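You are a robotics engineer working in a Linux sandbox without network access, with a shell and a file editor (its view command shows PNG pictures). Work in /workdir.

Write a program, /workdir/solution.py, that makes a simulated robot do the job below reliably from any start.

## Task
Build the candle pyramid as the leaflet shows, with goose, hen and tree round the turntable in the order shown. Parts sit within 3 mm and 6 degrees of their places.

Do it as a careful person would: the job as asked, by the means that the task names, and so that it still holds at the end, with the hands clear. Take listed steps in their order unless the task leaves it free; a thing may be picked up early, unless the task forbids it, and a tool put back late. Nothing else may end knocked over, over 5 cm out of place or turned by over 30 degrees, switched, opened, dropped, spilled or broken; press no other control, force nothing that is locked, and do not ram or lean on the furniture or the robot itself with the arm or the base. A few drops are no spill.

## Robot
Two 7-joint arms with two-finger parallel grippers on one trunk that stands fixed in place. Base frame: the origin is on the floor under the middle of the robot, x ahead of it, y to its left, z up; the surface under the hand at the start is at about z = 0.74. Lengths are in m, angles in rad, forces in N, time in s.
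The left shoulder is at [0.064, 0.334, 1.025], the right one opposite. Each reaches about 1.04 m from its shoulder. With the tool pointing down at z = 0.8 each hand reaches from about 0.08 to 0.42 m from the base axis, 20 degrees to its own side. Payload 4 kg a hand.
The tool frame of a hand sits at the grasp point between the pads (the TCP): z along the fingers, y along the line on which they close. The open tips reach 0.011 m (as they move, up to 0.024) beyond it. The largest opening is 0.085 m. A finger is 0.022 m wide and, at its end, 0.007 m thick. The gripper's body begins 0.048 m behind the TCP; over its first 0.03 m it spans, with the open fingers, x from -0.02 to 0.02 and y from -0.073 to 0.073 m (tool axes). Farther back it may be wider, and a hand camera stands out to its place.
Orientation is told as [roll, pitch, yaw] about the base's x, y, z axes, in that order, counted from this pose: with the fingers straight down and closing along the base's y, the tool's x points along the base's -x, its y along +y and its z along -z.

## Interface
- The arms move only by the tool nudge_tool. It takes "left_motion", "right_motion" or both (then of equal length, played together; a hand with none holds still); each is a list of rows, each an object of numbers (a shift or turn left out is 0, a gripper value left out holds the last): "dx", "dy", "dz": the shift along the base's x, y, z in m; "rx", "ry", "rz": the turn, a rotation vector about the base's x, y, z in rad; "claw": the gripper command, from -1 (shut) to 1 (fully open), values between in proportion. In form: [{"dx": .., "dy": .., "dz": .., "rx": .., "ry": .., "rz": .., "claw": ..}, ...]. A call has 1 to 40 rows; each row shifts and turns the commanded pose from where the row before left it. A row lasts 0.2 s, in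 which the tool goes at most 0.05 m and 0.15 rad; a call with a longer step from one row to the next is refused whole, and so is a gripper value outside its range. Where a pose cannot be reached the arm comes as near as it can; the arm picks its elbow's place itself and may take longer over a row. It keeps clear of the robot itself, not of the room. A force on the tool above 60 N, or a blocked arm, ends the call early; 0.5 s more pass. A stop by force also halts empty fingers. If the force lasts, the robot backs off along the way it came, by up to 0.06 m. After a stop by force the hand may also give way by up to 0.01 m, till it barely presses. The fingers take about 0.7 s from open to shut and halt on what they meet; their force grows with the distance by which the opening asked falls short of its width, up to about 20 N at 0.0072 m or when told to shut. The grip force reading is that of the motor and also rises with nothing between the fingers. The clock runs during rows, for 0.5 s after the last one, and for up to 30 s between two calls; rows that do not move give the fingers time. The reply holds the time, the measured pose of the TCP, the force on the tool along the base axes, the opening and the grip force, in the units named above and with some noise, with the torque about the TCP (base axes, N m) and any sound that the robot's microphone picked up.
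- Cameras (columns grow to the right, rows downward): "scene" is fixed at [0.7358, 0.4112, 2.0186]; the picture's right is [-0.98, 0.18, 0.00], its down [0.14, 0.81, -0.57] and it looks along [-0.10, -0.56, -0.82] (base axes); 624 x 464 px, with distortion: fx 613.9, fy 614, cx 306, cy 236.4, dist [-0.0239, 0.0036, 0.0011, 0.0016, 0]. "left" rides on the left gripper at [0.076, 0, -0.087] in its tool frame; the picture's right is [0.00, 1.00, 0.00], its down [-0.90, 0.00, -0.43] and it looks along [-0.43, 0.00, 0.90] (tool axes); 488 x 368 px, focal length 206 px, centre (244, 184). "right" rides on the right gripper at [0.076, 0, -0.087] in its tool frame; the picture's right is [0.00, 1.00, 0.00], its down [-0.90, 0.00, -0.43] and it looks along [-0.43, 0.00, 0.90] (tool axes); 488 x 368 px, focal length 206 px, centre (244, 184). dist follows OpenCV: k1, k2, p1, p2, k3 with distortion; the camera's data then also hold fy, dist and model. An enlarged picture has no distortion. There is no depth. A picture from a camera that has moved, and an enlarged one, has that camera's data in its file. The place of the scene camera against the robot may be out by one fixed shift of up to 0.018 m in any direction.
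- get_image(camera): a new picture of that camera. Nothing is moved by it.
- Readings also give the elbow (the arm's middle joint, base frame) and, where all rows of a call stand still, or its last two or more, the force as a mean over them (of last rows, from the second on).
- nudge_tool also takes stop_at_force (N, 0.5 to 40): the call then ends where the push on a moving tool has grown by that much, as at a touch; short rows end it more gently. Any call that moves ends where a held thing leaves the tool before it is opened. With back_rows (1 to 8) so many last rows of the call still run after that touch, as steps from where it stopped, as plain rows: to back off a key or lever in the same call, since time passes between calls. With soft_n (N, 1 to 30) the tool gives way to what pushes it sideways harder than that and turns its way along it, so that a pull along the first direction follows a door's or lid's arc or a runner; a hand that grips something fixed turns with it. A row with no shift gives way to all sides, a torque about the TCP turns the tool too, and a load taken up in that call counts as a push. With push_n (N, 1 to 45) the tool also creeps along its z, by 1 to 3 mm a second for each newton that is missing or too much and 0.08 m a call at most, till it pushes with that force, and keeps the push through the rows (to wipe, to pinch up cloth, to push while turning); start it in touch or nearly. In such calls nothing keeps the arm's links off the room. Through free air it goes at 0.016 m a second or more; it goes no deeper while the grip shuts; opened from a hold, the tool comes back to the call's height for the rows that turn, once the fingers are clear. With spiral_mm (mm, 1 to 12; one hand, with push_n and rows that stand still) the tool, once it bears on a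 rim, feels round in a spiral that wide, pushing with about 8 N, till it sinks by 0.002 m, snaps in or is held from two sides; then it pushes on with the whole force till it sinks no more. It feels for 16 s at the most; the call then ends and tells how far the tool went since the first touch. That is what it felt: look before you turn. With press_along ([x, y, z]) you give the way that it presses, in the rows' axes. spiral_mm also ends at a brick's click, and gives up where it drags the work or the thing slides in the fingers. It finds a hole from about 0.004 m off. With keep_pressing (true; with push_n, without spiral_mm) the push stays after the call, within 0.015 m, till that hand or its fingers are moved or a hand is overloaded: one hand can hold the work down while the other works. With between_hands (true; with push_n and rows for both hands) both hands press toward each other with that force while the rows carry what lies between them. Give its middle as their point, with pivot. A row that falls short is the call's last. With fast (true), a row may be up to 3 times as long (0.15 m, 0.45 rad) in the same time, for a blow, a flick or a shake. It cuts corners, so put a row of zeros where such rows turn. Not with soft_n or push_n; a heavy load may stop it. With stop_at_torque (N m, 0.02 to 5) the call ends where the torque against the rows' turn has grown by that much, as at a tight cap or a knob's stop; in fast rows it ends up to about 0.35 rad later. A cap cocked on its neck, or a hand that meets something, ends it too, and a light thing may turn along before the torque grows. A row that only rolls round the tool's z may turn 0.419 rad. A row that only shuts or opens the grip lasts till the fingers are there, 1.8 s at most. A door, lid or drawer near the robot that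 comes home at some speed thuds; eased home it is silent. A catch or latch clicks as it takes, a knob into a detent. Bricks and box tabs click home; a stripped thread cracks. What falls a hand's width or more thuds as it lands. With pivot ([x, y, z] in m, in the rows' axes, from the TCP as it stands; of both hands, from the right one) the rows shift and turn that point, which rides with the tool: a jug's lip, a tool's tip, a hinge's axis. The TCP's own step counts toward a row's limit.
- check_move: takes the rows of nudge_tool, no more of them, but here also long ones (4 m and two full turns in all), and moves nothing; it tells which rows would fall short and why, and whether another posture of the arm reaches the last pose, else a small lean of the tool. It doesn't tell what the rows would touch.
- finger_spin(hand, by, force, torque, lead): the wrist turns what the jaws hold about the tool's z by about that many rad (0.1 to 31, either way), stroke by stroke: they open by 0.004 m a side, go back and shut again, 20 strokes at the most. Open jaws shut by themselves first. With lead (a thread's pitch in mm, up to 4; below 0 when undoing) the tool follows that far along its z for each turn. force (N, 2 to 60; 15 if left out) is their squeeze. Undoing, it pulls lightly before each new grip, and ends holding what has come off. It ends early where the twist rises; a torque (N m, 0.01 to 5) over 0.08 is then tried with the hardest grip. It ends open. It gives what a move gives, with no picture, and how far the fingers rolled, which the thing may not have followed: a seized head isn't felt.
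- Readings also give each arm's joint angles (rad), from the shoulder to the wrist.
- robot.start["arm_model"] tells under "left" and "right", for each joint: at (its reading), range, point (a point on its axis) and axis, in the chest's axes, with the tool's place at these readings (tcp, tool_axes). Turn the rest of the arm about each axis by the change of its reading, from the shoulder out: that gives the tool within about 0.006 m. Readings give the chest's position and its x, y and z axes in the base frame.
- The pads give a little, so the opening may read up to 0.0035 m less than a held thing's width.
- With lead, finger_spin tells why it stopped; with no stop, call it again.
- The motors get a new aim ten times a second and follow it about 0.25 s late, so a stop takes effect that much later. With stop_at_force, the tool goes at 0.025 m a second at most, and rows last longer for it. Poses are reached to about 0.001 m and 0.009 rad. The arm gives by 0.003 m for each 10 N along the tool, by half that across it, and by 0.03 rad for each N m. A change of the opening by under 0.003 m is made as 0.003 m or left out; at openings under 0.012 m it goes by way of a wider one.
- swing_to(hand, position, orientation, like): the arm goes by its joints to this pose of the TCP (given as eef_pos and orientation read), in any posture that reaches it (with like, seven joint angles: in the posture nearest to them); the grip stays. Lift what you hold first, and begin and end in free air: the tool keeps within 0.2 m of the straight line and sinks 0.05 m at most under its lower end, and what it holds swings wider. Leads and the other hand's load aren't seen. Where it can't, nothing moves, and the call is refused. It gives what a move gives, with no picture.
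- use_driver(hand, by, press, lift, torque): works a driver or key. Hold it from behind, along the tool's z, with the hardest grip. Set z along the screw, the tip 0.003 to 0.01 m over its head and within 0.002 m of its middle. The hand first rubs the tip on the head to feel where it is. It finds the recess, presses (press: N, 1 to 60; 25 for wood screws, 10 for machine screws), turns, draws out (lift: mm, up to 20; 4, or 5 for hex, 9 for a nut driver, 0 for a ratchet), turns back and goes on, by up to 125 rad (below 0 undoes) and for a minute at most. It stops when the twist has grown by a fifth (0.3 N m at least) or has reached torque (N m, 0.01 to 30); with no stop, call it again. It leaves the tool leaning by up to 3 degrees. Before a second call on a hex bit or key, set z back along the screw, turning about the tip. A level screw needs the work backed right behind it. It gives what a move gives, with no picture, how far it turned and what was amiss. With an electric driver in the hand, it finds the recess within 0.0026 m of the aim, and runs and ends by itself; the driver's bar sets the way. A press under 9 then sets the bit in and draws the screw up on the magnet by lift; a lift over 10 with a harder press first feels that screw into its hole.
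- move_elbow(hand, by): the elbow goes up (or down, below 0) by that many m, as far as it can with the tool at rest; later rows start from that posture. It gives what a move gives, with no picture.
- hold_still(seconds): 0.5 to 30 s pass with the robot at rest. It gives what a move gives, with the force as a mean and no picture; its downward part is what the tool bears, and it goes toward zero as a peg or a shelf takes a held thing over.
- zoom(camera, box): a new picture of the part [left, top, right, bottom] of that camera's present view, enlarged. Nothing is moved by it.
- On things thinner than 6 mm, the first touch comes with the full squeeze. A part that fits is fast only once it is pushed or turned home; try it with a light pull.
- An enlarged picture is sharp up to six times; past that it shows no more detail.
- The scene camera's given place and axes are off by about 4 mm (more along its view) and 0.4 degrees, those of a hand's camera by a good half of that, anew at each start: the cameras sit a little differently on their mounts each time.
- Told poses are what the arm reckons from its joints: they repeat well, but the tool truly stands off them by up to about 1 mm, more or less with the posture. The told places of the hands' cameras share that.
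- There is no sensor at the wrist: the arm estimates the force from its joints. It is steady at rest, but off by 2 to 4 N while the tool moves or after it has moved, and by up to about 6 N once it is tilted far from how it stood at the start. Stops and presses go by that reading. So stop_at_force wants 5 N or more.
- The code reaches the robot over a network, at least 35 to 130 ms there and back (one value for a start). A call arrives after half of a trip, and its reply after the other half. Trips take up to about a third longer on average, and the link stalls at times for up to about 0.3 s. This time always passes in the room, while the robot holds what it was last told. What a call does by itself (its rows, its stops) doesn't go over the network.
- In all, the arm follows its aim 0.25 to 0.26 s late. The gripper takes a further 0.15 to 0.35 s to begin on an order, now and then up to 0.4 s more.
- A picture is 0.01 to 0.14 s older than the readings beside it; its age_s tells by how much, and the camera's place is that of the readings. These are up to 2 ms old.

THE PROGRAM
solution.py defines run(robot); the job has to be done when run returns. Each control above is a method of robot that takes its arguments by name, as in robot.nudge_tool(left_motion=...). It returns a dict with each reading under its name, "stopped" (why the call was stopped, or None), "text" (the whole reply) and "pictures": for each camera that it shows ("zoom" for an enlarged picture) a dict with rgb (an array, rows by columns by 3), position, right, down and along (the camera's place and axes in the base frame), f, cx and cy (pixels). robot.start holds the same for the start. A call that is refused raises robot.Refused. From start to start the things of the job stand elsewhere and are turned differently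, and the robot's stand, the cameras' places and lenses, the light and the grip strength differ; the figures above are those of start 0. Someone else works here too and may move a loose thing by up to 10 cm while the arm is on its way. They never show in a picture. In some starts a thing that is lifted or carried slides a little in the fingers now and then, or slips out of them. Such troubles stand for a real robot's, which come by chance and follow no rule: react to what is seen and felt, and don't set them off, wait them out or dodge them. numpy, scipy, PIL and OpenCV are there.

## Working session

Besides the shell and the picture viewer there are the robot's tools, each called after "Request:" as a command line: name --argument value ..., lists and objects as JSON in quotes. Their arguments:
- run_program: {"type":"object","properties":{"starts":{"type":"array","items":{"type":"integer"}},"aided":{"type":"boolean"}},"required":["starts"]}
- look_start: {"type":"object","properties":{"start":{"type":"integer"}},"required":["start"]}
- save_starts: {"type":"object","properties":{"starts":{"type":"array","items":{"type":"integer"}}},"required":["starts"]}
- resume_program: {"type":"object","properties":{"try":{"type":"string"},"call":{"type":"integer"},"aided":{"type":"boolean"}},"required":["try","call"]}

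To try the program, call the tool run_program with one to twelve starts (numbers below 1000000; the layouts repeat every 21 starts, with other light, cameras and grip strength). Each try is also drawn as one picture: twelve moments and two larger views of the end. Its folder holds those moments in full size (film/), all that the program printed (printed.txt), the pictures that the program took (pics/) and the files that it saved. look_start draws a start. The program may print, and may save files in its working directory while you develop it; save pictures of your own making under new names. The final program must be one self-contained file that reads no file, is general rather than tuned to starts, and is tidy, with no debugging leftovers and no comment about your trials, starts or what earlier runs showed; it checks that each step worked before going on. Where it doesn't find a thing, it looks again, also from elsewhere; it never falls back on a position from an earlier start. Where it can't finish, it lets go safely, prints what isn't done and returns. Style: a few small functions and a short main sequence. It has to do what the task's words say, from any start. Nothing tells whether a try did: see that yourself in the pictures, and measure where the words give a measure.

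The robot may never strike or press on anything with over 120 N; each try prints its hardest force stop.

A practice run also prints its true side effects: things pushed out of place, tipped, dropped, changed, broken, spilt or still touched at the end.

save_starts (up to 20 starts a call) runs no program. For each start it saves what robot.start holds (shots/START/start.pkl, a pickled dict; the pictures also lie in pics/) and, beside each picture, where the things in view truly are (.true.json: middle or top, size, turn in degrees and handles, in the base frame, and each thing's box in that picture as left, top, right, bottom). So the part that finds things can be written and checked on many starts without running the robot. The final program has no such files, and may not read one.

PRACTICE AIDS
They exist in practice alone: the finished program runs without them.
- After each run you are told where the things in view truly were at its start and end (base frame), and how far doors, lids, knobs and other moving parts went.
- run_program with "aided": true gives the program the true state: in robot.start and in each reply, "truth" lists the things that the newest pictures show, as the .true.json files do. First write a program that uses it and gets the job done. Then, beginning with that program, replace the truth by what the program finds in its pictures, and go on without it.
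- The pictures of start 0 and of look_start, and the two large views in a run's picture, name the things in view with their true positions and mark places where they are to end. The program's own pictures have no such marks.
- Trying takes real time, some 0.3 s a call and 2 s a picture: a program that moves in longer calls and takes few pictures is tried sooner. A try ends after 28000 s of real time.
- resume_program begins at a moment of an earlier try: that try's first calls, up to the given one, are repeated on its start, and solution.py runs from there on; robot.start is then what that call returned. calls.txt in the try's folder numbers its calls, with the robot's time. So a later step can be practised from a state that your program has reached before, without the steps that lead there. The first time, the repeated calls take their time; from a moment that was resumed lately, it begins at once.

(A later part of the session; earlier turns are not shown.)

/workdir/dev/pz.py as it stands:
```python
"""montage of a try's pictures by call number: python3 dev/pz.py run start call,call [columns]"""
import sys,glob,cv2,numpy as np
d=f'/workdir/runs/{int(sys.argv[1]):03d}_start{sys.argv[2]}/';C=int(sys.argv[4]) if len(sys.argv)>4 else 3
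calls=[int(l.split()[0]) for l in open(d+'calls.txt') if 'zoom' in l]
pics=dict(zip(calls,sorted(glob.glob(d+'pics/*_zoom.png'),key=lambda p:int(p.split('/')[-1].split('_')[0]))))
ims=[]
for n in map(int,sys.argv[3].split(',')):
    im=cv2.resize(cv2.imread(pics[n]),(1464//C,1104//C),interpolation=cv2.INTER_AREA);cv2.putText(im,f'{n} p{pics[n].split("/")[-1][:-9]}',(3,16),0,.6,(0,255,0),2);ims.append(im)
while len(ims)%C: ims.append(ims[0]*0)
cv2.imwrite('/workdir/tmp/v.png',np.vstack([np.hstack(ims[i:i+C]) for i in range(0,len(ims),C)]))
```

```bash
cd /workdir; cat src/k_task.py | sed -n '1,330p'
```

```text
# ---------------------------------------------------------------- seats

FIGURES = ("goose", "hen", "tree")
STEPS = ("turntable",) + FIGURES + ("column", "yoke", "candle", "hub", "vane")
ROTORS = {"turntable": 3, "hub": 6}     # how many times a full turn of each repeats its looks

# How far a part goes into (or over) what takes it, and how many turns about its z are as good.
FITS = {"turntable": (14, 24), "goose": (4, 1), "hen": (4, 1), "tree": (4, 24), "column": (12, 24), "yoke": (47, 3),
        "candle": (16, 24), "hub": (16, 24), "vane": (19, 1)}
VANE_SAG = pose((0.7 * MM, 0, 1.1 * MM), 3.4 * DEG * Y)     # a vane's own weight tips it within its hole's play

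# Where the holders keep their parts: kind of holder, kinds of part, poses in the holder's frame.
SLOTS = {"stand": (("column", "candle"), pose(grid((-30, 30), (-55, 0, 55), [14.2]) * MM)),
         "rack": (("vane",), pose(grid([0], np.arange(-2.5, 3) * 55, [33.6]) * MM, -3.2 * DEG * X))}
SLOT_MIDDLE = 22 * MM                                       # how high over the table the holders' holes have their middle


class Seat:
    """A place for a part of some kind on another thing."""

    def __init__(self, kind, anchor, at, yaw=0):
        self.kind, self.anchor, self.local = kind, anchor, pose(np.multiply(at, MM), Z * yaw * DEG)
        self.depth, self.repeats = FITS[kind][0] * MM, FITS[kind][1]

    def poses(self):
        return self.anchor.T @ self.local @ yawed(np.arange(self.repeats) * 2 * np.pi / self.repeats)

    def nearest(self, T, height=0.0):
        """The pose at this height over the seat that is turned most like T."""
        R = (inv(self.anchor.T @ self.local) @ T)[:3, :3]
        yaw, step = np.arctan2(R[1, 0] - R[0, 1], R[0, 0] + R[1, 1]), 2 * np.pi / self.repeats
        return self.anchor.T @ self.local @ pose(height * Z, Z * (yaw if self.repeats > 6 else step * round(yaw / step)))

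    def error(self, T):
        """Shift and turn of a part at T from the seat, in the seat's axes."""
        return gap(np.eye(4), inv(self.nearest(T)) @ T)

    def rest(self, T):
        """Where a part that is put in at T comes to rest."""
        return self.nearest(T) @ (VANE_SAG if self.kind == "vane" else np.eye(4))

    def takes(self, thing, doubt=1.0):
        """Whether a part sits well. A vane can swing in its hole, and is at first held to a stricter bearing."""
        strict = 1.7 if self.kind == "vane" and thing.failures < 2 else 1
        return within(gap(self.rest(thing.T), thing.T) * [1, 1, 1, 1, 1, strict], 2.8 * doubt, 5 * doubt)

    def grips(self, thing):
        """Whether a part has gone in far enough to stay there; a vane binds early, and would take the hub up with it."""
        error, height = self.error(thing.T), self.depth - 5 * MM if self.kind == "vane" else 0.6 * min(self.depth, 0.012)
        return within(error * [1, 1, 0, 1, 1, 1], 6, 20) and -0.005 < error[2] < height


def within(step, mm, degrees):
    return norm(step[:3]) < mm * MM and norm(step[3:]) < degrees * DEG


def all_of(rig, kind):
    return [thing for thing in rig.things if thing.kind == kind]


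def kept_in(rig, holder):
    """The parts that stand in the slots of a stand or a rack."""
    slots = holder.T @ SLOTS[holder.kind][1] if holder.kind in SLOTS else []
    return [thing for thing in rig.things if any(norm((slot - thing.T)[:3, 3]) < 5 * MM for slot in slots)]


def free_seats(rig, kind):
    """The seats that the next part of this kind may take."""
    anchors = all_of(rig, "hub" if kind == "vane" else "turntable" if kind in FIGURES + ("hub",) else "base")
    if kind in FIGURES:
        rings = THIRDS
        for other in rig.things:
            if other.seat and other.kind in FIGURES:
                ahead = 120 * (FIGURES.index(kind) - FIGURES.index(other.kind))
                rings = [np.arctan2(*other.seat.local[1::-1, 3]) / DEG + ahead]
        places = [(polar(RING_CIRCLE, a, 22), a + 90) for a in rings]
    else:
        places = {"turntable": [(31 * Z, 0)], "yoke": [(148.5 * Z, 0)], "hub": [(148.3 * Z, 0)],
                  "column": [(polar(SOCKET_CIRCLE, a, 31.8), 0) for a in THIRDS],
                  "candle": [(polar(CUP_CIRCLE, a + 180, 32), 0) for a in THIRDS],
                  "vane": [(polar(HOLE_CIRCLE, a, 28.1), a) for a in SIXTHS]}[kind]
    taken = [thing.seat.local[:3, 3] for thing in all_of(rig, kind) if thing.seat]
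    return [Seat(kind, anchor, at, yaw) for anchor in anchors for at, yaw in places
            if (anchor.seat or anchor.kind == "base") and all(norm(at * MM - other) > MM for other in taken)]


def pyramid(rig):
    """The parts as they will stand when all is built."""
    built = types.SimpleNamespace(things=rig.things[:1])
    for kind in STEPS:
        while seats := free_seats(built, kind):
            built.things.append(Thing(kind, seats[0].poses()[0], seats[0]))
            if kind in FIGURES:
                break
    return built.things[1:]


# ---------------------------------------------------------------- measuring

LOOSE = np.repeat([3 * MM, 4 * DEG], 3)
# How far what takes a part may be from where it is believed to be: three shifts (mm) and three turns (degrees).
PLAY = {name: np.array(spread) * np.repeat([MM, DEG], 3) for name, spread in (
    ("base", (2, 2, 1, 0.2, 0.2, 1)), ("turntable", (1.5, 1.5, 1, 0.5, 0.5, 6)),
    ("shaft", (0.4, 0.4, 0.5, 0.1, 0.1, 0.1)), ("hub", (2, 2, 1, 2, 2, 6)))}


def outline(thing, grow=1.25):
    middle = thing.shape.middle
    return apply(thing.T, middle + grow * (thing.shape.corners - middle))


def locate(rig, thing, views, spread=LOOSE):
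    """Fit a thing afresh, from farther off too in case it has shifted; returns whether the pictures show it."""
    others, best, middle = [t for t in rig.things if t is not thing], None, pose(thing.shape.middle)
    for count, size in enumerate((0, 1, 2, 1, 3, 2) * 3):
        trial = Thing(thing.kind, best.T if count % 2 else thing.T)
        if size:
            shake(trial, views, others, size * spread)
        fit([trial], views, [spread], others)
        trial.score = trial.match - 0.02 * bool(count) - 6 * norm(gap(thing.T @ middle, trial.T @ middle)[:3])
        best = trial if not best or trial.score > best.score else best
        if best.match > 0.78 - 0.02 * count:
            break
    rig.note("locate", best, views, count, gap(thing.T, best.T))
    if seen := best.match > max(DOUBT, SURE - 0.1 - 0.04 * thing.failures):
        rig.place(thing, best.T)
    thing.match = best.match
    return seen


def tell_ends(rig, thing, views):
    """Weigh a part against its likeness turned end for end, and believe the one that all pictures so far favour."""
    if thing.faith < 0.25:
        twin = Thing(thing.kind, flipped(thing))
        fit([twin], views, [LOOSE], [t for t in rig.things if t is not thing])
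        thing.faith += thing.match - twin.match
        rig.note("ends", thing, twin, thing.faith)
        if thing.faith < -0.03:
            thing.faith = -thing.faith
            rig.place(thing, twin.T)


def follow_spin(rig, rotor, views, anyhow=False):
    """Find how far the turntable or the hub has spun, by the rims of its holes and what stands in them."""
    edges, span = [rotor.shape.rims[:, :6]], 180 / (1 if anyhow else ROTORS[rotor.kind])
    angles = np.arange(-span, span, 1.0) * DEG
    for rider in [t for t in rig.riders(rotor) if t.kind not in ROTORS]:
        T, sharp = inv(rotor.T) @ rider.T, rider.shape.edges[rider.shape.edges[:, 12] > 0][::8]
        edges.append(np.c_[apply(T, sharp[:, :3]), sharp[:, 3:6] @ T[:3, :3].T])
    votes = np.zeros(len(angles))
    for view in views:
        seen = Thing(rotor.kind, rotor.T)
        fit([seen], [view], [PLAY[rotor.kind] * [1, 1, 1, 1, 1, 0.001]], [t for t in rig.things if t is not rotor])
        votes += edge_votes(view, seen.T @ yawed(angles), np.vstack(edges), 1.6)
    if votes.max() > 1.15 * votes[abs(angles) < 3.5 * DEG].max():
        rig.note("spun", rotor, angles[votes.argmax()] / DEG, votes.max() / votes[abs(angles) < 3.5 * DEG].max())
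        rig.place(rotor, rotor.T @ yawed(angles[votes.argmax()]))


def measure(rig, thing, seat, afresh=False):
    """Fit a part and its anchor (which, afresh, may have spun) in the same pictures; returns the part's error."""
    anchor, points = seat.anchor, np.vstack([outline(thing), seat.nearest(thing.T)[:3, 3] + 0.05 * BALL])
    views = rig.pictures(thing, points, rig.arms)
    if anchor.kind == "turntable":
        rig.place(anchor, anchor.seat.nearest(anchor.T))
    if anchor.kind in ROTORS and thing.kind not in ROTORS:
        (follow_rotor if afresh else follow_spin)(rig, anchor, views)
        locate(rig, anchor, views, PLAY[anchor.kind])
    if not locate(rig, thing, views):
        raise Trouble(f"the {thing.kind} is not seen where it should be")
    if afresh or not rig.holder():
        tell_ends(rig, thing, views)
    trials = [Thing(t.kind, t.T) for t in (thing, anchor)]
    others = [t for t in rig.things if t not in (thing, anchor)]
    fit(trials, views, [LOOSE, PLAY["shaft" if thing.kind == "hub" else anchor.kind]], others, 2.5 * MM)
    rig.note("measure", *trials, views, gap(anchor.T, trials[1].T))
    if trials[1].mismatch > 1 - DOUBT:
        raise Trouble(f"the {anchor.kind} is not seen where it should be")
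    for t, trial in zip((thing, anchor), trials):
        rig.place(t, trial.T)
    rig.note("error", thing, seat.error(thing.T))
    return seat.error(thing.T)


def near_seat(thing, seat):
    """Points and normals on a part and its anchor round the joint between them."""
    joint = seat.nearest(thing.T, seat.depth / 2)[:3, 3]
    rows = []
    for t in (thing, seat.anchor):
        skin = np.c_[apply(t.T, t.shape.skin[:, :3]), t.shape.skin[:, 3:6] @ t.T[:3, :3].T]
        skin = skin[norm(skin[:, :3] - joint) < max(0.035, 0.6 * thing.shape.radius)]
        rows.append(skin[::len(skin) // 60 + 1])
    return np.hsplit(np.vstack(rows), 2)


def watch(rig, worker, postures, seat):
    """Bring the other arm's camera to where it will see a part over its seat, from another side than the worker's."""
    arm, tool = rig.other(worker), worker.forward(postures[:1])[0][0]
    part = Thing(worker.held.kind, pose(seat.depth * seat.anchor.T[:3, 2]) @ tool @ worker.grip)
    points, normals = near_seat(part, seat)
    middle, things = points.mean(0), [part] + [t for t in rig.things if t is not worker.held]
    sight, body = unit((tool @ HAND_CAMERA)[:3, 3] - middle), body_of([worker], postures[0])
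    taken = np.vstack([worker.cloud(q) for q in postures])

    def cost(eye):
        way = unit(eye - middle)
        seen = in_sight(eye, points[normals @ way > 0.1], things, body).mean()
        return 4 * (1 - seen) + 3 * (way @ sight) ** 2 + 3 * norm(eye - middle) + way[2] ** 2

    ways = bearing(*grid(range(0, 360, 20), (22, 38, 55)).T)
    eyes = [(distance, way) for distance in (0.27, 0.36, 0.48, 0.65, 0.85) for way in ways]
    tools = np.array([viewpoints(middle, *eye) for eye in eyes])
    costs = arm.postures(tools.reshape(-1, 4, 4))[1].min(1).reshape(len(eyes), -1)
    costs = np.array([cost(middle + distance * way) if np.isfinite(c).any() else np.inf
                      for (distance, way), c in zip(eyes, costs)])
    costs += 0.6 * min(3, rig.setbacks) * CHANCE.random(len(costs))
    camera = arm.T @ HAND_CAMERA
    x, y, z = apply(inv(camera), middle[None])[0]
    framed = abs(x) < 0.8 * z and -0.65 * z < y < 0.15 * z
    if not framed or cost(camera[:3, 3]) > costs.min() + 1.2 or rig.in_the_way(arm, taken):
        rig.travel(arm, tools.reshape(-1, 4, 4), np.repeat(costs, tools.shape[1]), taken)


# ---------------------------------------------------------------- handling the parts

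def lift_of(thing):
    """How a part is first moved: out of a socket along its axis, else straight up."""
    return 0.035 * (thing.T[:3, 2] if thing.T[2, 2] > np.cos(6 * DEG) else Z)


def in_place(rig, thing, arms):
    """Look at a thing before it is gripped; False if it has shifted so far that the grasp needs planning anew."""
    before, views = thing.T, rig.pictures(thing, outline(thing, 1.5), arms)
    if not locate(rig, thing, views):
        if not rig.holder():
            rig.forget(thing)
        raise Trouble(f"the {thing.kind} is not where it was")
    tell_ends(rig, thing, views)
    return within(gap(before, thing.T), 4, 6)


def close_on(rig, arm, thing, width, tool):
    """From a stand-off, move in to a grasp (given in the part's frame) and shut the fingers on the right width."""
    goal = thing.T @ tool
    stopped = (rig.slide(arm, *backed(goal, (0.8, 0.45)))
               or rig.slide(arm, goal, pace=0.005, stop_at_force=10) or rig.slide(arm, opening=0))
    rig.note("closed", stopped, arm.opening, width)
    arm.width = width
    if stopped or not -min(4.5 * MM, 0.6 * width) < arm.opening - width < 2.5 * MM:
        let_go(rig, arm)
        raise Trouble(f"the {arm.side} hand did not get its hold on the {thing.kind}")
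    arm.held, arm.grip = thing, inv(arm.T) @ thing.T


def let_go(rig, arm, play=GRIP_PLAY):
    arm.held = None
    rig.slide(arm, opening=max(arm.width + play, arm.opening + 4 * MM))
    rig.slide(arm, *backed(arm.aim, [0.3]), pace=0.01)
    rig.slide(arm, *backed(arm.aim, [0.7]))


def leeway(rig, arm):
    """How far to open from a seated part. A blade sags when it is let go, and must not come to rest on a finger."""
    space = Space(rig.table.height, rig.clouds([arm.held]))
    for play in np.array([30, 24, 18] if arm.width < 4 * MM else []) * MM:
        points, radii = hand_points(whole_mm(arm.width + play))
        if space.clearance(apply(backed(arm.aim), points), radii, 0.01).min() > 2 * GRIP_ROOM:
            return play
    return GRIP_PLAY


def release(rig, arm, seat):
    """Leave a part in its seat, and count it as placed unless the pictures show otherwise."""
    thing = arm.held
    rig.note("leeway", leeway(rig, arm) / MM)
    let_go(rig, arm, leeway(rig, arm))
    thing.seat, thing.T = seat, seat.rest(thing.T)
    measure(rig, thing, seat)
    if not seat.takes(thing):
        thing.seat, thing.failures = None, thing.failures + 1


def stayed(rig, arm, holder, carried):
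    """Whether the pictures show a holder where it stood, rather than carried along with the part drawn from it."""
    views = rig.pictures(arm.held, arm.held.T[:3, 3] - 0.03 * Z + 0.07 * BALL, [arm])
    trials = [Thing(holder.kind, T) for T in (holder.T, carried @ holder.T)]
    for trial in trials:
        fit([trial], views, [LOOSE], [t for t in rig.things if t is not holder])
    rig.note("stayed", *trials, views)
    return trials[0].match >= trials[1].match


def lift(rig, arm):
    """Raise a part that was just gripped; one in a holder is first set upright, so that it does not bind in its hole."""
    thing, start = arm.held, arm.aim
    holder = next((t for t in rig.things if thing in kept_in(rig, t)), None)
    way = [pose(lift_of(thing)) @ start]
    if holder:
        pivot = thing.T[:3, 3] + (holder.T[2, 3] + SLOT_MIDDLE - thing.T[2, 3]) * thing.T[:3, 2]
        way = pose(pivot + np.outer((0, 0.035), Z), np.cross(thing.T[:3, 2], Z)) @ pose(-pivot) @ start
    if rig.slide(arm, *way, pace=0.005, stop_at_force=20) or holder and not stayed(rig, arm, holder, arm.aim @ inv(start)):
        rig.slide(arm, start, pace=0.005, stop_at_force=8)
        let_go(rig, arm)
        raise Trouble(f"the {thing.kind} would not come free")


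def pick(rig, arm, thing, width, tool, postures):
    """Take a part up. One that sits well in a seat is left; a vane stuck in the hub would lift it, and is pressed home."""
    tool, rig.part = inv(thing.T) @ tool, thing
    rig.slide(arm, opening=width + GRIP_PLAY)
    rig.go(arm, postures[1], postures[::2])
    if not in_place(rig, thing, [arm]):
        return
    if seat := next((seat for seat in free_seats(rig, thing.kind) if seat.grips(thing)), None):
        measure(rig, thing, seat)
        if seat.takes(thing):
            thing.seat = seat
            return
    close_on(rig, arm, thing, width, tool)
    if seat and thing.kind == "vane":
        rig.slide(arm, seat.nearest(thing.T) @ inv(arm.grip), pace=0.002, stop_at_force=10)
        release(rig, arm, seat)
    else:
        lift(rig, arm)


def hand_over(rig, giver, width, tool):
    taker, thing = rig.other(giver), giver.held
```

```bash
cd /workdir; sed -n '330,640p' src/k_task.py; cat src/m_main.py
```

```text
    taker, thing = rig.other(giver), giver.held
    giving, taking = rig.meeting(giver, tool, width)
    rig.slide(taker, opening=width + GRIP_PLAY)
    rig.go(giver, giving)
    rig.go(taker, taking[1], meeting=True)
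    if in_place(rig, thing, rig.arms):
        close_on(rig, taker, thing, width, tool)
        let_go(rig, giver)


def insert(rig, arm, seat):
    """Line a held part up by the pictures and lower it home; if it catches, try a little to either side."""
    thing, height = arm.held, seat.depth
    over = lambda z: seat.nearest(thing.T, z) @ inv(arm.grip)
    unseen = unit((rig.other(arm).T @ HAND_CAMERA - thing.T)[:3, 3] * [1, 1, 0])
    for aside in pose(np.outer((0, 0, 1.5, -1.5), unseen * MM)):
        for _ in range(3):
            rig.slide(arm, over(height + 3 * MM), pace=0.005, stop_at_force=8)
            measure(rig, thing, seat)
            rig.note("aim", seat.error(arm.aim @ arm.grip))
            if within(seat.error(arm.aim @ arm.grip) * [1, 1, 0, 1, 1, 1], 0.6, 1.5):
                break
        way = [aside @ over(height + 1.5 * MM), aside @ over(height - 3 * MM), over(-0.5 * MM)]
        rig.slide(arm, *way, pace=0.002, stop_at_force=6)
        rig.note("down", bool(getattr(rig.robot, "last", {}).get("stopped")), seat.error(thing.T))
        if (height := min(measure(rig, thing, seat)[2], seat.depth)) < 2.2 * MM:
            return
    raise Trouble(f"the {thing.kind} would not go in")


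def put(rig, arm, seat, tool, postures):
    """Bring a held part to its seat, unless it proves to sit so far askew in the hand that a new plan is needed."""
    thing = arm.held
    watch(rig, arm, postures, seat)
    rig.go(arm, postures[2])
    watch(rig, arm, postures, seat)
    measure(rig, thing, seat, afresh=True)
    try:
        if within(gap(tool, seat.nearest(thing.T) @ inv(arm.grip)), 4, 6):
            insert(rig, arm, seat)
    finally:
        if arm.held and seat.grips(thing):
            release(rig, arm, seat)
        elif arm.held and (rise := seat.depth + HOVER - seat.error(thing.T)[2]) > 0.01:
            rig.slide(arm, pose(rise * seat.anchor.T[:3, 2]) @ arm.aim, pace=0.01)


def spinning(rig, rotor, angle):
    """The action that turns the turntable or the hub by this angle, or by as much of it as an arm can; or None."""
    tools, widths, costs, turns = grasps_of(rotor.kind)
    tools, riders = rotor.T @ turns @ tools[:, None], rig.riders(rotor)
    near = rig.clouds([t for t in rig.things if t in riders + [rotor] or norm(gap(rotor.T, t.T)[:2]) > 0.1])
    for part in np.unique(np.minimum(abs(angle), np.array([25, 45, 65, 100]) * DEG))[::-1]:
        arc = about(rotor.T, np.linspace(0, np.sign(angle) * part, int(part / (12 * DEG)) + 2))
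        space = Space(rig.table.height, rig.clouds([rotor]) + [apply(inv(T), c) for T in arc[1:] for c in near])
        options = []
        for arm in [arm for arm in rig.arms if not arm.held]:
            ends = arm.postures((arc[-1] @ tools).reshape(-1, 4, 4))[1].min(1).reshape(tools.shape[:2])
            access = Access(arm, space, tools, widths, 0.003 * Z, ends + costs[:, None])
            while (k := access.cheapest()) is not None:
                m, tool, postures = access.best(k)
                if (way := arm.sweep(postures[0], np.vstack([arc @ tool, backed(arc[-1] @ tool, [1])]))) is not None:
                    options.append((access.cost[k, m], arm, widths[k], inv(rotor.T) @ tool, postures[1], way))
                    break
                access.cost[k, m] = np.inf
        if options:
            return functools.partial(spin, rig, rotor, arc, *min(options, key=lambda option: option[0])[1:])
    return None


def spin(rig, rotor, arc, arm, width, tool, start, way):
    """Take the turntable or the hub by its middle and turn it along an arc."""
    rig.slide(arm, opening=width + GRIP_PLAY)
    rig.go(arm, start, way, swept=[apply(T @ t.T, t.shape.skin[:, :3]) for T in arc for t in rig.riders(rotor)])
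    close_on(rig, arm, rotor, width, tool)
    before, held, arm.held = rotor.T, arm.aim, None
    rig.slide(arm, *(arc[1:] @ held), pace=0.012)
    rig.place(rotor, before @ yawed(gap(held, arm.aim)[5]))
    let_go(rig, arm)
    views = rig.pictures(rotor, rotor.T[:3, 3] + 0.12 * BALL, [arm])
    follow_rotor(rig, rotor, views)
    rig.note("spin", rotor, views, gap(before, rotor.T))


def prongs():
    """Poses of a half-open hand whose tips skim the table near a pull's origin (it goes along -x), and their costs."""
    beyond, aside, tilt, roll = grid(np.arange(-0.04, 0.09, 0.006), np.arange(-3, 4) * 0.02,
                                     np.arange(15, 60, 10) * DEG, (0, np.pi)).T
    tips = pose(np.c_[beyond, aside, 3.5 * MM + 0.011 * np.sin(tilt)], -np.outer(tilt, Y))
    tools = tips @ pose(axes=TOOL_DOWN) @ yawed(roll) @ pose(-finger_tip(RAKE + GRIP_PLAY) * Z)
    return tools, 30 * abs(beyond - 0.02) + 100 * abs(aside) + tilt


def raking(rig, part):
    """The action that draws a lying part over the table towards an arm, for when no grasp of it is in reach; or None."""
    skin, opening, options = apply(part.T, part.shape.skin[:, :3]), RAKE + GRIP_PLAY, []
    if part.T[2, 2] > 0.8 and part.kind != "yoke" or skin[:, 2].min() > rig.table.height + 6 * MM:
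        return None
    middle, space, own = np.r_[skin.mean(0)[:2], rig.table.height], Space(rig.table.height, rig.clouds([part])), Space(-1, [skin])
    (poses, costs), (points, radii) = prongs(), hand_points(whole_mm(opening))
    tips = grid([0], np.array([-1, 1]) * (opening / 2 + 3.5 * MM), [finger_tip(opening) - 5 * MM])
    for arm, veer, length in itertools.product(rig.arms, np.arange(-60, 61, 20) * DEG, (0.13, 0.08)):
        heading = pose(middle) @ yawed(np.arctan2(*(middle - arm.shoulder)[1::-1]) + veer)
        pull, tools = -length * heading[:3, 0], heading @ poses
        if space.tree.query(skin[::5] + np.linspace(0.2, 0.85, 5)[:, None, None] * pull)[0].min() > 4 * MM:
            gaps = own.tree.query(apply(tools, tips) - np.array([0, 0.02, 0.03])[:, None, None, None] * heading[:3, 0])[0]
            hooks = (gaps[0].min(-1) > 0.011) & (gaps[1:].min((0, 2)) < 0.004)
            hooks[hooks] = own.clearance(apply(tools[hooks], points), radii, 0.005) > 4 * MM
            extra = rig.setbacks * CHANCE.random(len(costs)) - 30 * length * np.cos(veer)
            access = Access(arm, space, tools[None], [RAKE], pull, np.where(hooks, costs + extra, np.inf))
            if access.cheapest() is not None:
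                options.append((access.cost.min(), functools.partial(push, rig, arm, part, opening, pull, access)))
    return min(options, key=lambda option: option[0], default=(0, None))[1]


def pokes(skin, way, count=300):
    """Random poses of the shut hand from which its tip, moved along a way, strikes these points of a part squarely."""
    own, turns = Space(-1, [skin]), Rotation.random(4 * count, CHANCE).as_matrix()
    turns = turns[turns[:, 2, 2] < -0.15][:count]
    tips = CHANCE.choice(skin, len(turns)) - np.outer(CHANCE.uniform(0.01, 0.03, len(turns)), way)
    tools = pose(tips, axes=turns) @ pose((3 * MM - finger_tip(0)) * Z)
    points, radii = (v[hand_points(0)[0][:, 2] > -0.03] for v in hand_points(0))
    return tools[own.clearance(apply(backed(tools[:, None], (0, 0.2, 0.5)), points), radii, 0.004).min(1) > 2.5 * MM]


def shoving(rig, part, clouds=None):
    """The action that shoves a part out of a tight spot (among other things than now, if given), or None."""
    skin, space = apply(part.T, part.shape.skin[:, :3]), Space(rig.table.height, clouds or rig.clouds([part]))
    middle, upper, options = skin.mean(0), skin[skin[:, 2] > skin[:, 2].min() + 4 * MM][::4], []
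    outlines, offsets = cKDTree(space.tree.data[::5, :2]), (middle - space.tree.data) * [1, 1, 0]
    outward = unit(offsets[np.argsort(norm(offsets))[:8000]].mean(0))
    for way in polar(1, np.arange(0, 360, 24) + 24 * CHANCE.random()):
        tools = pokes(skin, way)
        tips = tools[:, :3, 3] + finger_tip(0) * tools[:, :3, 2]
        costs = 40 * abs(np.cross(tips - middle, way)[:, 2]) + 60 * (tips - middle)[:, 2]
        for arm, length in itertools.product(rig.arms, (0.045, 0.075)):
            shifts = np.outer(np.arange(0.005, length - 0.01, 0.005), way)
            jams = (space.tree.query(upper + shifts[:, None], distance_upper_bound=2 * MM)[0] < 1).sum(1) > 2
            room = np.minimum(outlines.query((upper + shifts[-1])[:, :2])[0], 0.03).mean()
            extra = 6 * jams.mean() - 100 * room - 40 * length * (way @ outward + 0.3) + CHANCE.random()
            if rig.table.margin(upper + 2 * shifts[-1]).min() > 0.04:
                access = Access(arm, space, tools[None], [-GRIP_PLAY], length * way, costs + extra)
                if access.cheapest() is not None:
                    options.append((access.cost.min(), functools.partial(push, rig, arm, part, 0, length * way, access)))
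    return min(options, key=lambda option: option[0], default=(0, None))[1]


def push(rig, arm, part, opening, shift, access):
    """Lower the fingers behind a part, move it along and go back; where it has got to has then to be seen."""
    _, tool, postures = access.best(0)
    rig.slide(arm, opening=opening)
    rig.go(arm, postures[1], postures[::2])
    if not rig.slide(arm, tool, pace=0.005, stop_at_force=8):
        rig.slide(arm, pose(shift) @ tool, pace=0.005, stop_at_force=8)
        rig.slide(arm, tool, pace=0.01)
    rig.note("pushed", part, shift, tool[:3, 2])
    part.T = pose(0.5 * shift) @ part.T
    rig.forget(part)
    rig.slide(arm, *backed(tool, [1]), pace=0.01)


def resting_places(rig, arm, space):
    """Poses in which a held part could lie on the table (its usual ways up first), and what each counts against it."""
    thing, base, leaflet = arm.held, *rig.things[:2]
    cells = rig.table.cells(arm.shoulder, 0.9, 0.03, [0])
    room = np.minimum(cKDTree(space.tree.data[::5, :2]).query(cells[:, :2])[0], rig.table.margin(cells) - 0.04)
    costs = (30 * np.maximum(0.04 + thing.shape.radius - room, 0) + 3 * (apply(inv(leaflet.T), cells)[:, 0] > 0)
             + norm(cells - base.T[:3, 3]) + min(3, rig.setbacks) * CHANCE.random(len(cells)))
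    best, ups = np.argsort(costs)[:60], unit(np.vstack([RESTS[thing.kind], -arm.grip[2, :3], thing.T[2, :3]]))
    rests = pose(turn=unit(np.cross(ups, Z)) * np.arccos(ups[:, 2:])) @ pose(-thing.shape.middle)
    rests[:, 2, 3] += 3 * MM - apply(rests, thing.shape.hull)[..., 2].min(1)
    poses = pose(cells[best])[:, None, None] @ yawed(np.arange(0, 360, 30) * DEG)[:, None] @ rests
    costs = costs[best, None, None] + 2 * (np.arange(len(ups)) >= len(ups) - 2)
    load = apply(poses, probes_of(thing.kind)[0][0][:60])
    room = np.minimum(space.tree.query(load, distance_upper_bound=0.03)[0], rig.table.margin(load) - 0.02).min(-1)
    return poses[room > 0.012], (costs + 60 * np.maximum(0.03 - room, 0))[room > 0.012]


def set_down(rig, arm):
    """Lay what an arm holds on a free patch of the table that the growing pyramid will not hem in."""
    thing, coming = arm.held, [apply(t.T, t.shape.skin[:, :3]) for t in pyramid(rig)]
    space = Space(rig.table.height, rig.clouds([thing]) + coming)
    poses, costs = resting_places(rig, arm, space)
    access = Access(arm, space, (poses @ inv(arm.grip))[None], [arm.width], 0.04 * Z, costs)
    if access.cheapest() is None:
        raise Trouble(f"no place was found to lay the {thing.kind} down")
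    _, tool, postures = access.best(0)
    rig.go(arm, postures[2], postures[:2])
    rig.slide(arm, pose(-3 * MM * Z) @ tool, pace=0.005, stop_at_force=6)
    thing.failures, thing.cramped = thing.failures + 1, False
    let_go(rig, arm)


# ---------------------------------------------------------------- planning a part's way

def handicap(rig, thing):
    """What it counts against taking a part now that it has failed before or that others lie on it."""
    others = Space(-1, [np.zeros((1, 3))] + rig.clouds([t for t in rig.things if t is thing or t.kind not in FITS or t.seat]))
    lifted = apply(pose(np.outer((0.2, 0.5, 1), lift_of(thing))) @ thing.T, thing.shape.skin[:, :3])
    return 0.7 * thing.failures + 6 * (others.clearance(lifted, limit=0.003).min() < 1.5 * MM)


def fetch(rig, parts, clouds=None):
    """The action that picks one of these parts up in any way at all (among other things than now, if given), or None."""
    (tools, widths, costs, turns), options = grasps_of(parts[0].kind, True), []
    for part, arm in itertools.product(parts, rig.arms):
        noise = 0.5 * min(3, max(rig.setbacks, part.failures)) * CHANCE.random(len(costs))
        access = Access(arm, Space(rig.table.height, clouds or rig.clouds([part])), part.T @ turns @ tools[:, None], widths,
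                        lift_of(part), (costs + noise)[:, None] + handicap(rig, part))
        if (k := access.cheapest()) is not None:
            options.append((access.cost[k].min(), functools.partial(pick, rig, arm, part, widths[k], *access.best(k)[1:])))
    rig.note("plan", parts[0].kind, min([100 + o[0] for o in options], default=999), "any", None, widths[:1], 0)
    return min(options, key=lambda option: option[0], default=(0, None))[1]


def recover(rig, parts):
    """The action that gets one of these parts out of an awkward place, or None."""
    return fetch(rig, parts) or next(filter(None, (raking(rig, part) for part in parts)), None)


def freeing(rig, part):
    """The action that frees a part which no hand gets at: shoving it, or first picking up a neighbour; or None."""
    middle = apply(part.T, part.shape.middle[None])
    gaps = {t: norm(apply(t.T, t.shape.skin[:, :3]) - middle).min() for t in rig.things if t.kind in FITS and not t.seat}
    blockers = sorted((t for t in gaps if t is not part and gaps[t] < 0.1), key=gaps.get, reverse=True)

    def way_without(things):
        clouds = rig.clouds([part] + things)
        return fetch(rig, [part], clouds) or shoving(rig, part, clouds)

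    if (action := way_without([])) or not blockers or not way_without(blockers):
        return action
    for thing in blockers[:-1]:
        if way_without([t for t in blockers if t is not thing]):
            blockers.remove(thing)
    return next(filter(None, (fetch(rig, [thing]) for thing in blockers[::-1])), None)


def hemmed_in(rig, part):
    """Whether no hand will get at a loose part, with reach to spare, once the pyramid has grown as far as its step."""
    if part.cramped is None:
        early = STEPS[:STEPS.index(part.kind) + (part.kind == "vane")]
        things = [t for t in rig.things if t.kind not in early and t.kind != part.kind]
        things += [t for t in pyramid(rig) if t.kind in early]
        away = pose(0.012 * unit(part.T[:3, 3] * [1, 1, 0]))
        grown = [apply(away @ t.T, t.shape.skin[:, :3] + 5 * MM * bool(t.seat) * t.shape.skin[:, 3:6]) for t in things]
        part.cramped = bool(early) and not fetch(rig, [Thing(part.kind, away @ part.T)], grown)
    return part.cramped


def plan(rig, kind):
    """The next action on the cheapest way of bringing a part of this kind to a free seat, or None."""
    holder, seats = rig.holder(), free_seats(rig, kind)
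    parts = [holder.held] if holder else [thing for thing in all_of(rig, kind) if not thing.seat]
    if not seats or not parts:
        return None
    tools, widths, costs, turns = grasps_of(kind)
    failures = min(3, max(rig.setbacks, *(part.failures for part in parts)))
    costs = costs + 0.5 * failures * CHANCE.random(len(costs))
    rooms = np.full(len(tools), GRIP_ROOM)
    if holder:
        tools, widths = np.vstack([tools, [inv(holder.grip)]]), np.r_[widths, holder.width]
        costs, rooms = np.r_[costs, 0], np.r_[rooms, GRIP_ROOM / 2]
    anchor, places = seats[0].anchor, np.vstack([seat.poses() for seat in seats])
    carried = [part for part in parts if holder or norm(gap(anchor.T, part.T)[:2]) < 0.12]
    spins = np.r_[0, np.arange(-180, 180, 20) + 10 * CHANCE.random() + 5] * DEG
    spins = spins[:len(spins) if anchor.kind in ROTORS and kind != "hub" else 1]

    @functools.cache
    def space(*without, angle=0.0):
        turning = [anchor] + rig.riders(anchor)
        turned = [apply(about(anchor.T, angle) @ t.T, t.shape.skin[:, :3]) for t in turning]
        return Space(rig.table.height, rig.clouds(list(without) + turning) + turned)

    @functools.cache
    def first(arm):
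        if holder:
            return Holding(len(tools))
        return Choice([Access(arm, space(part), part.T @ turns @ tools[:, None], widths, lift_of(part), handicap(rig, part))
                       for part in parts])

    @functools.cache
    def last(arm, count):
        return Choice([Access(arm, space(*carried, angle=a), about(anchor.T, a) @ places @ tools[:, None], widths,
                              anchor.T[:3, 2] * (seats[0].depth + HOVER), bool(a) * (SPIN_COST + 0.25 * abs(a)), rooms)
                       for a in spins[:count]])

    exchange, best = functools.cache(lambda: Exchange(tools, widths, turns)), (np.inf,)
    for count in sorted({1, len(spins)}):
        for passes, arm in itertools.product(range(3 if failures else 2), [holder] if holder else rig.arms):
            end, extra = rig.other(arm) if passes % 2 else arm, passes * PASS_COST
            if best[0] > extra + (count > 1) * (np.inf if holder and np.isfinite(best[0]) else SPIN_COST):
                cost, chain = cheapest_chain(first(arm), last(end, count), costs, exchange() if passes else None, passes)
                best = min(best, (cost + extra, arm, last(end, count), chain), key=lambda b: b[0])
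    if np.isinf(best[0]):
        if holder:
            return functools.partial(set_down, rig, holder)
        return recover(rig, parts) or next(filter(None, (freeing(rig, part) for part in parts if part.failures)), None)
    cost, arm, ending, chain = best
    turn, index, *goal = ending.best(chain[-1])
    rig.note("plan", kind, cost, arm.side, chain, widths[chain], spins[turn] / DEG)
    if turn:
        return spinning(rig, anchor, spins[turn]) or holder and functools.partial(set_down, rig, holder)
    if not holder:
        n, _, *start = first(arm).best(chain[0])
        return functools.partial(pick, rig, arm, parts[n], widths[chain[0]], *start)
    if len(chain) > 1:
        taker = exchange().takers[chain[1], exchange().cost[chain[0], chain[1]].argmin()]
        return functools.partial(hand_over, rig, arm, widths[chain[1]], taker)
    return functools.partial(put, rig, arm, seats[index // seats[0].repeats], *goal)


# ---------------------------------------------------------------- the job

SETBACKS = (Trouble, ValueError, cv2.error)     # the last two come from fits that the pictures give too little to go on


def undone(rig):
    """The leaflet's steps that are not done, in their order."""
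    return [kind for kind in STEPS if sum(bool(thing.seat) for thing in all_of(rig, kind)) < KIT[kind]]


def due(rig):
    """The steps to work on: any that have come undone since they were finished, and the one that the work has reached."""
    reached = max([STEPS.index(thing.kind) for thing in rig.things if thing.seat], default=0)
    return undone(rig)[:1 + sum(STEPS.index(kind) < reached for kind in undone(rig))]


def advance(rig):
    """Do the next action towards the first step that is due; parts that it would hem in are moved away first."""
    kinds, holder = due(rig), rig.holder()
    if holder and (holder.held.kind not in kinds or holder.held.failures > 2 and CHANCE.random() < 0.5):
        return set_down(rig, holder)
    later = [t for t in rig.things if t.kind in undone(rig)[len(kinds):] and not t.seat and t.failures < 3]
    rescues = (recover(rig, [part]) for part in later if not holder and rig.setbacks < 4 and hemmed_in(rig, part))
    plans = (plan(rig, kind) for kind in ([holder.held.kind] if holder else kinds))
    if not (action := next(filter(None, itertools.chain(rescues, plans)), None)):
        for part in all_of(rig, kinds[0]):
            part.failures += 1
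        raise Trouble(f"no way was found to bring a {kinds[0]} to its place")
    action()


def build(rig):
    """Work through the steps, looking everything over after each setback and at the end."""
    unsure, most, actions = False, 0, 0
    while actions + 3 * rig.setbacks < PATIENCE:
        try:
            if not rig.things:
                survey(rig)
            elif unsure or rig.leads or not undone(rig):
                review(rig)
                if not undone(rig):
                    return
            unsure, actions = False, actions + 1
            advance(rig)
        except SETBACKS as trouble:
            print(f"Setback: {trouble}.")
            rig.note("trouble", trouble)
            unsure, rig.headroom, rig.setbacks = True, 0, rig.setbacks + 1
            if rig.part:
                rig.part.failures += 1
        if (seated := sum(bool(thing.seat) for thing in rig.things)) > most:
            most, actions, rig.setbacks = seated, 0, 0


def withdraw(rig):
    """Lay down whatever is still held and draw both hands back."""
    for _ in range(4):
        try:
            if holder := rig.holder():
                set_down(rig, holder)
            return rig.park_both()
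        except SETBACKS as trouble:
            print(f"Setback: {trouble}.")
            rig.setbacks += 1


def run(robot):
    rig = Rig(robot)
    build(rig)
    if undone(rig):
        withdraw(rig)
    print("Not done: " + ", ".join(undone(rig)) if undone(rig) else "The pyramid is built.")
```

```bash
cd /workdir; export OPENBLAS_NUM_THREADS=1; python3 dev/pz.py 32 119 210,211,223,224,225,226,227,228,229 3
```

```text
(no output)
```

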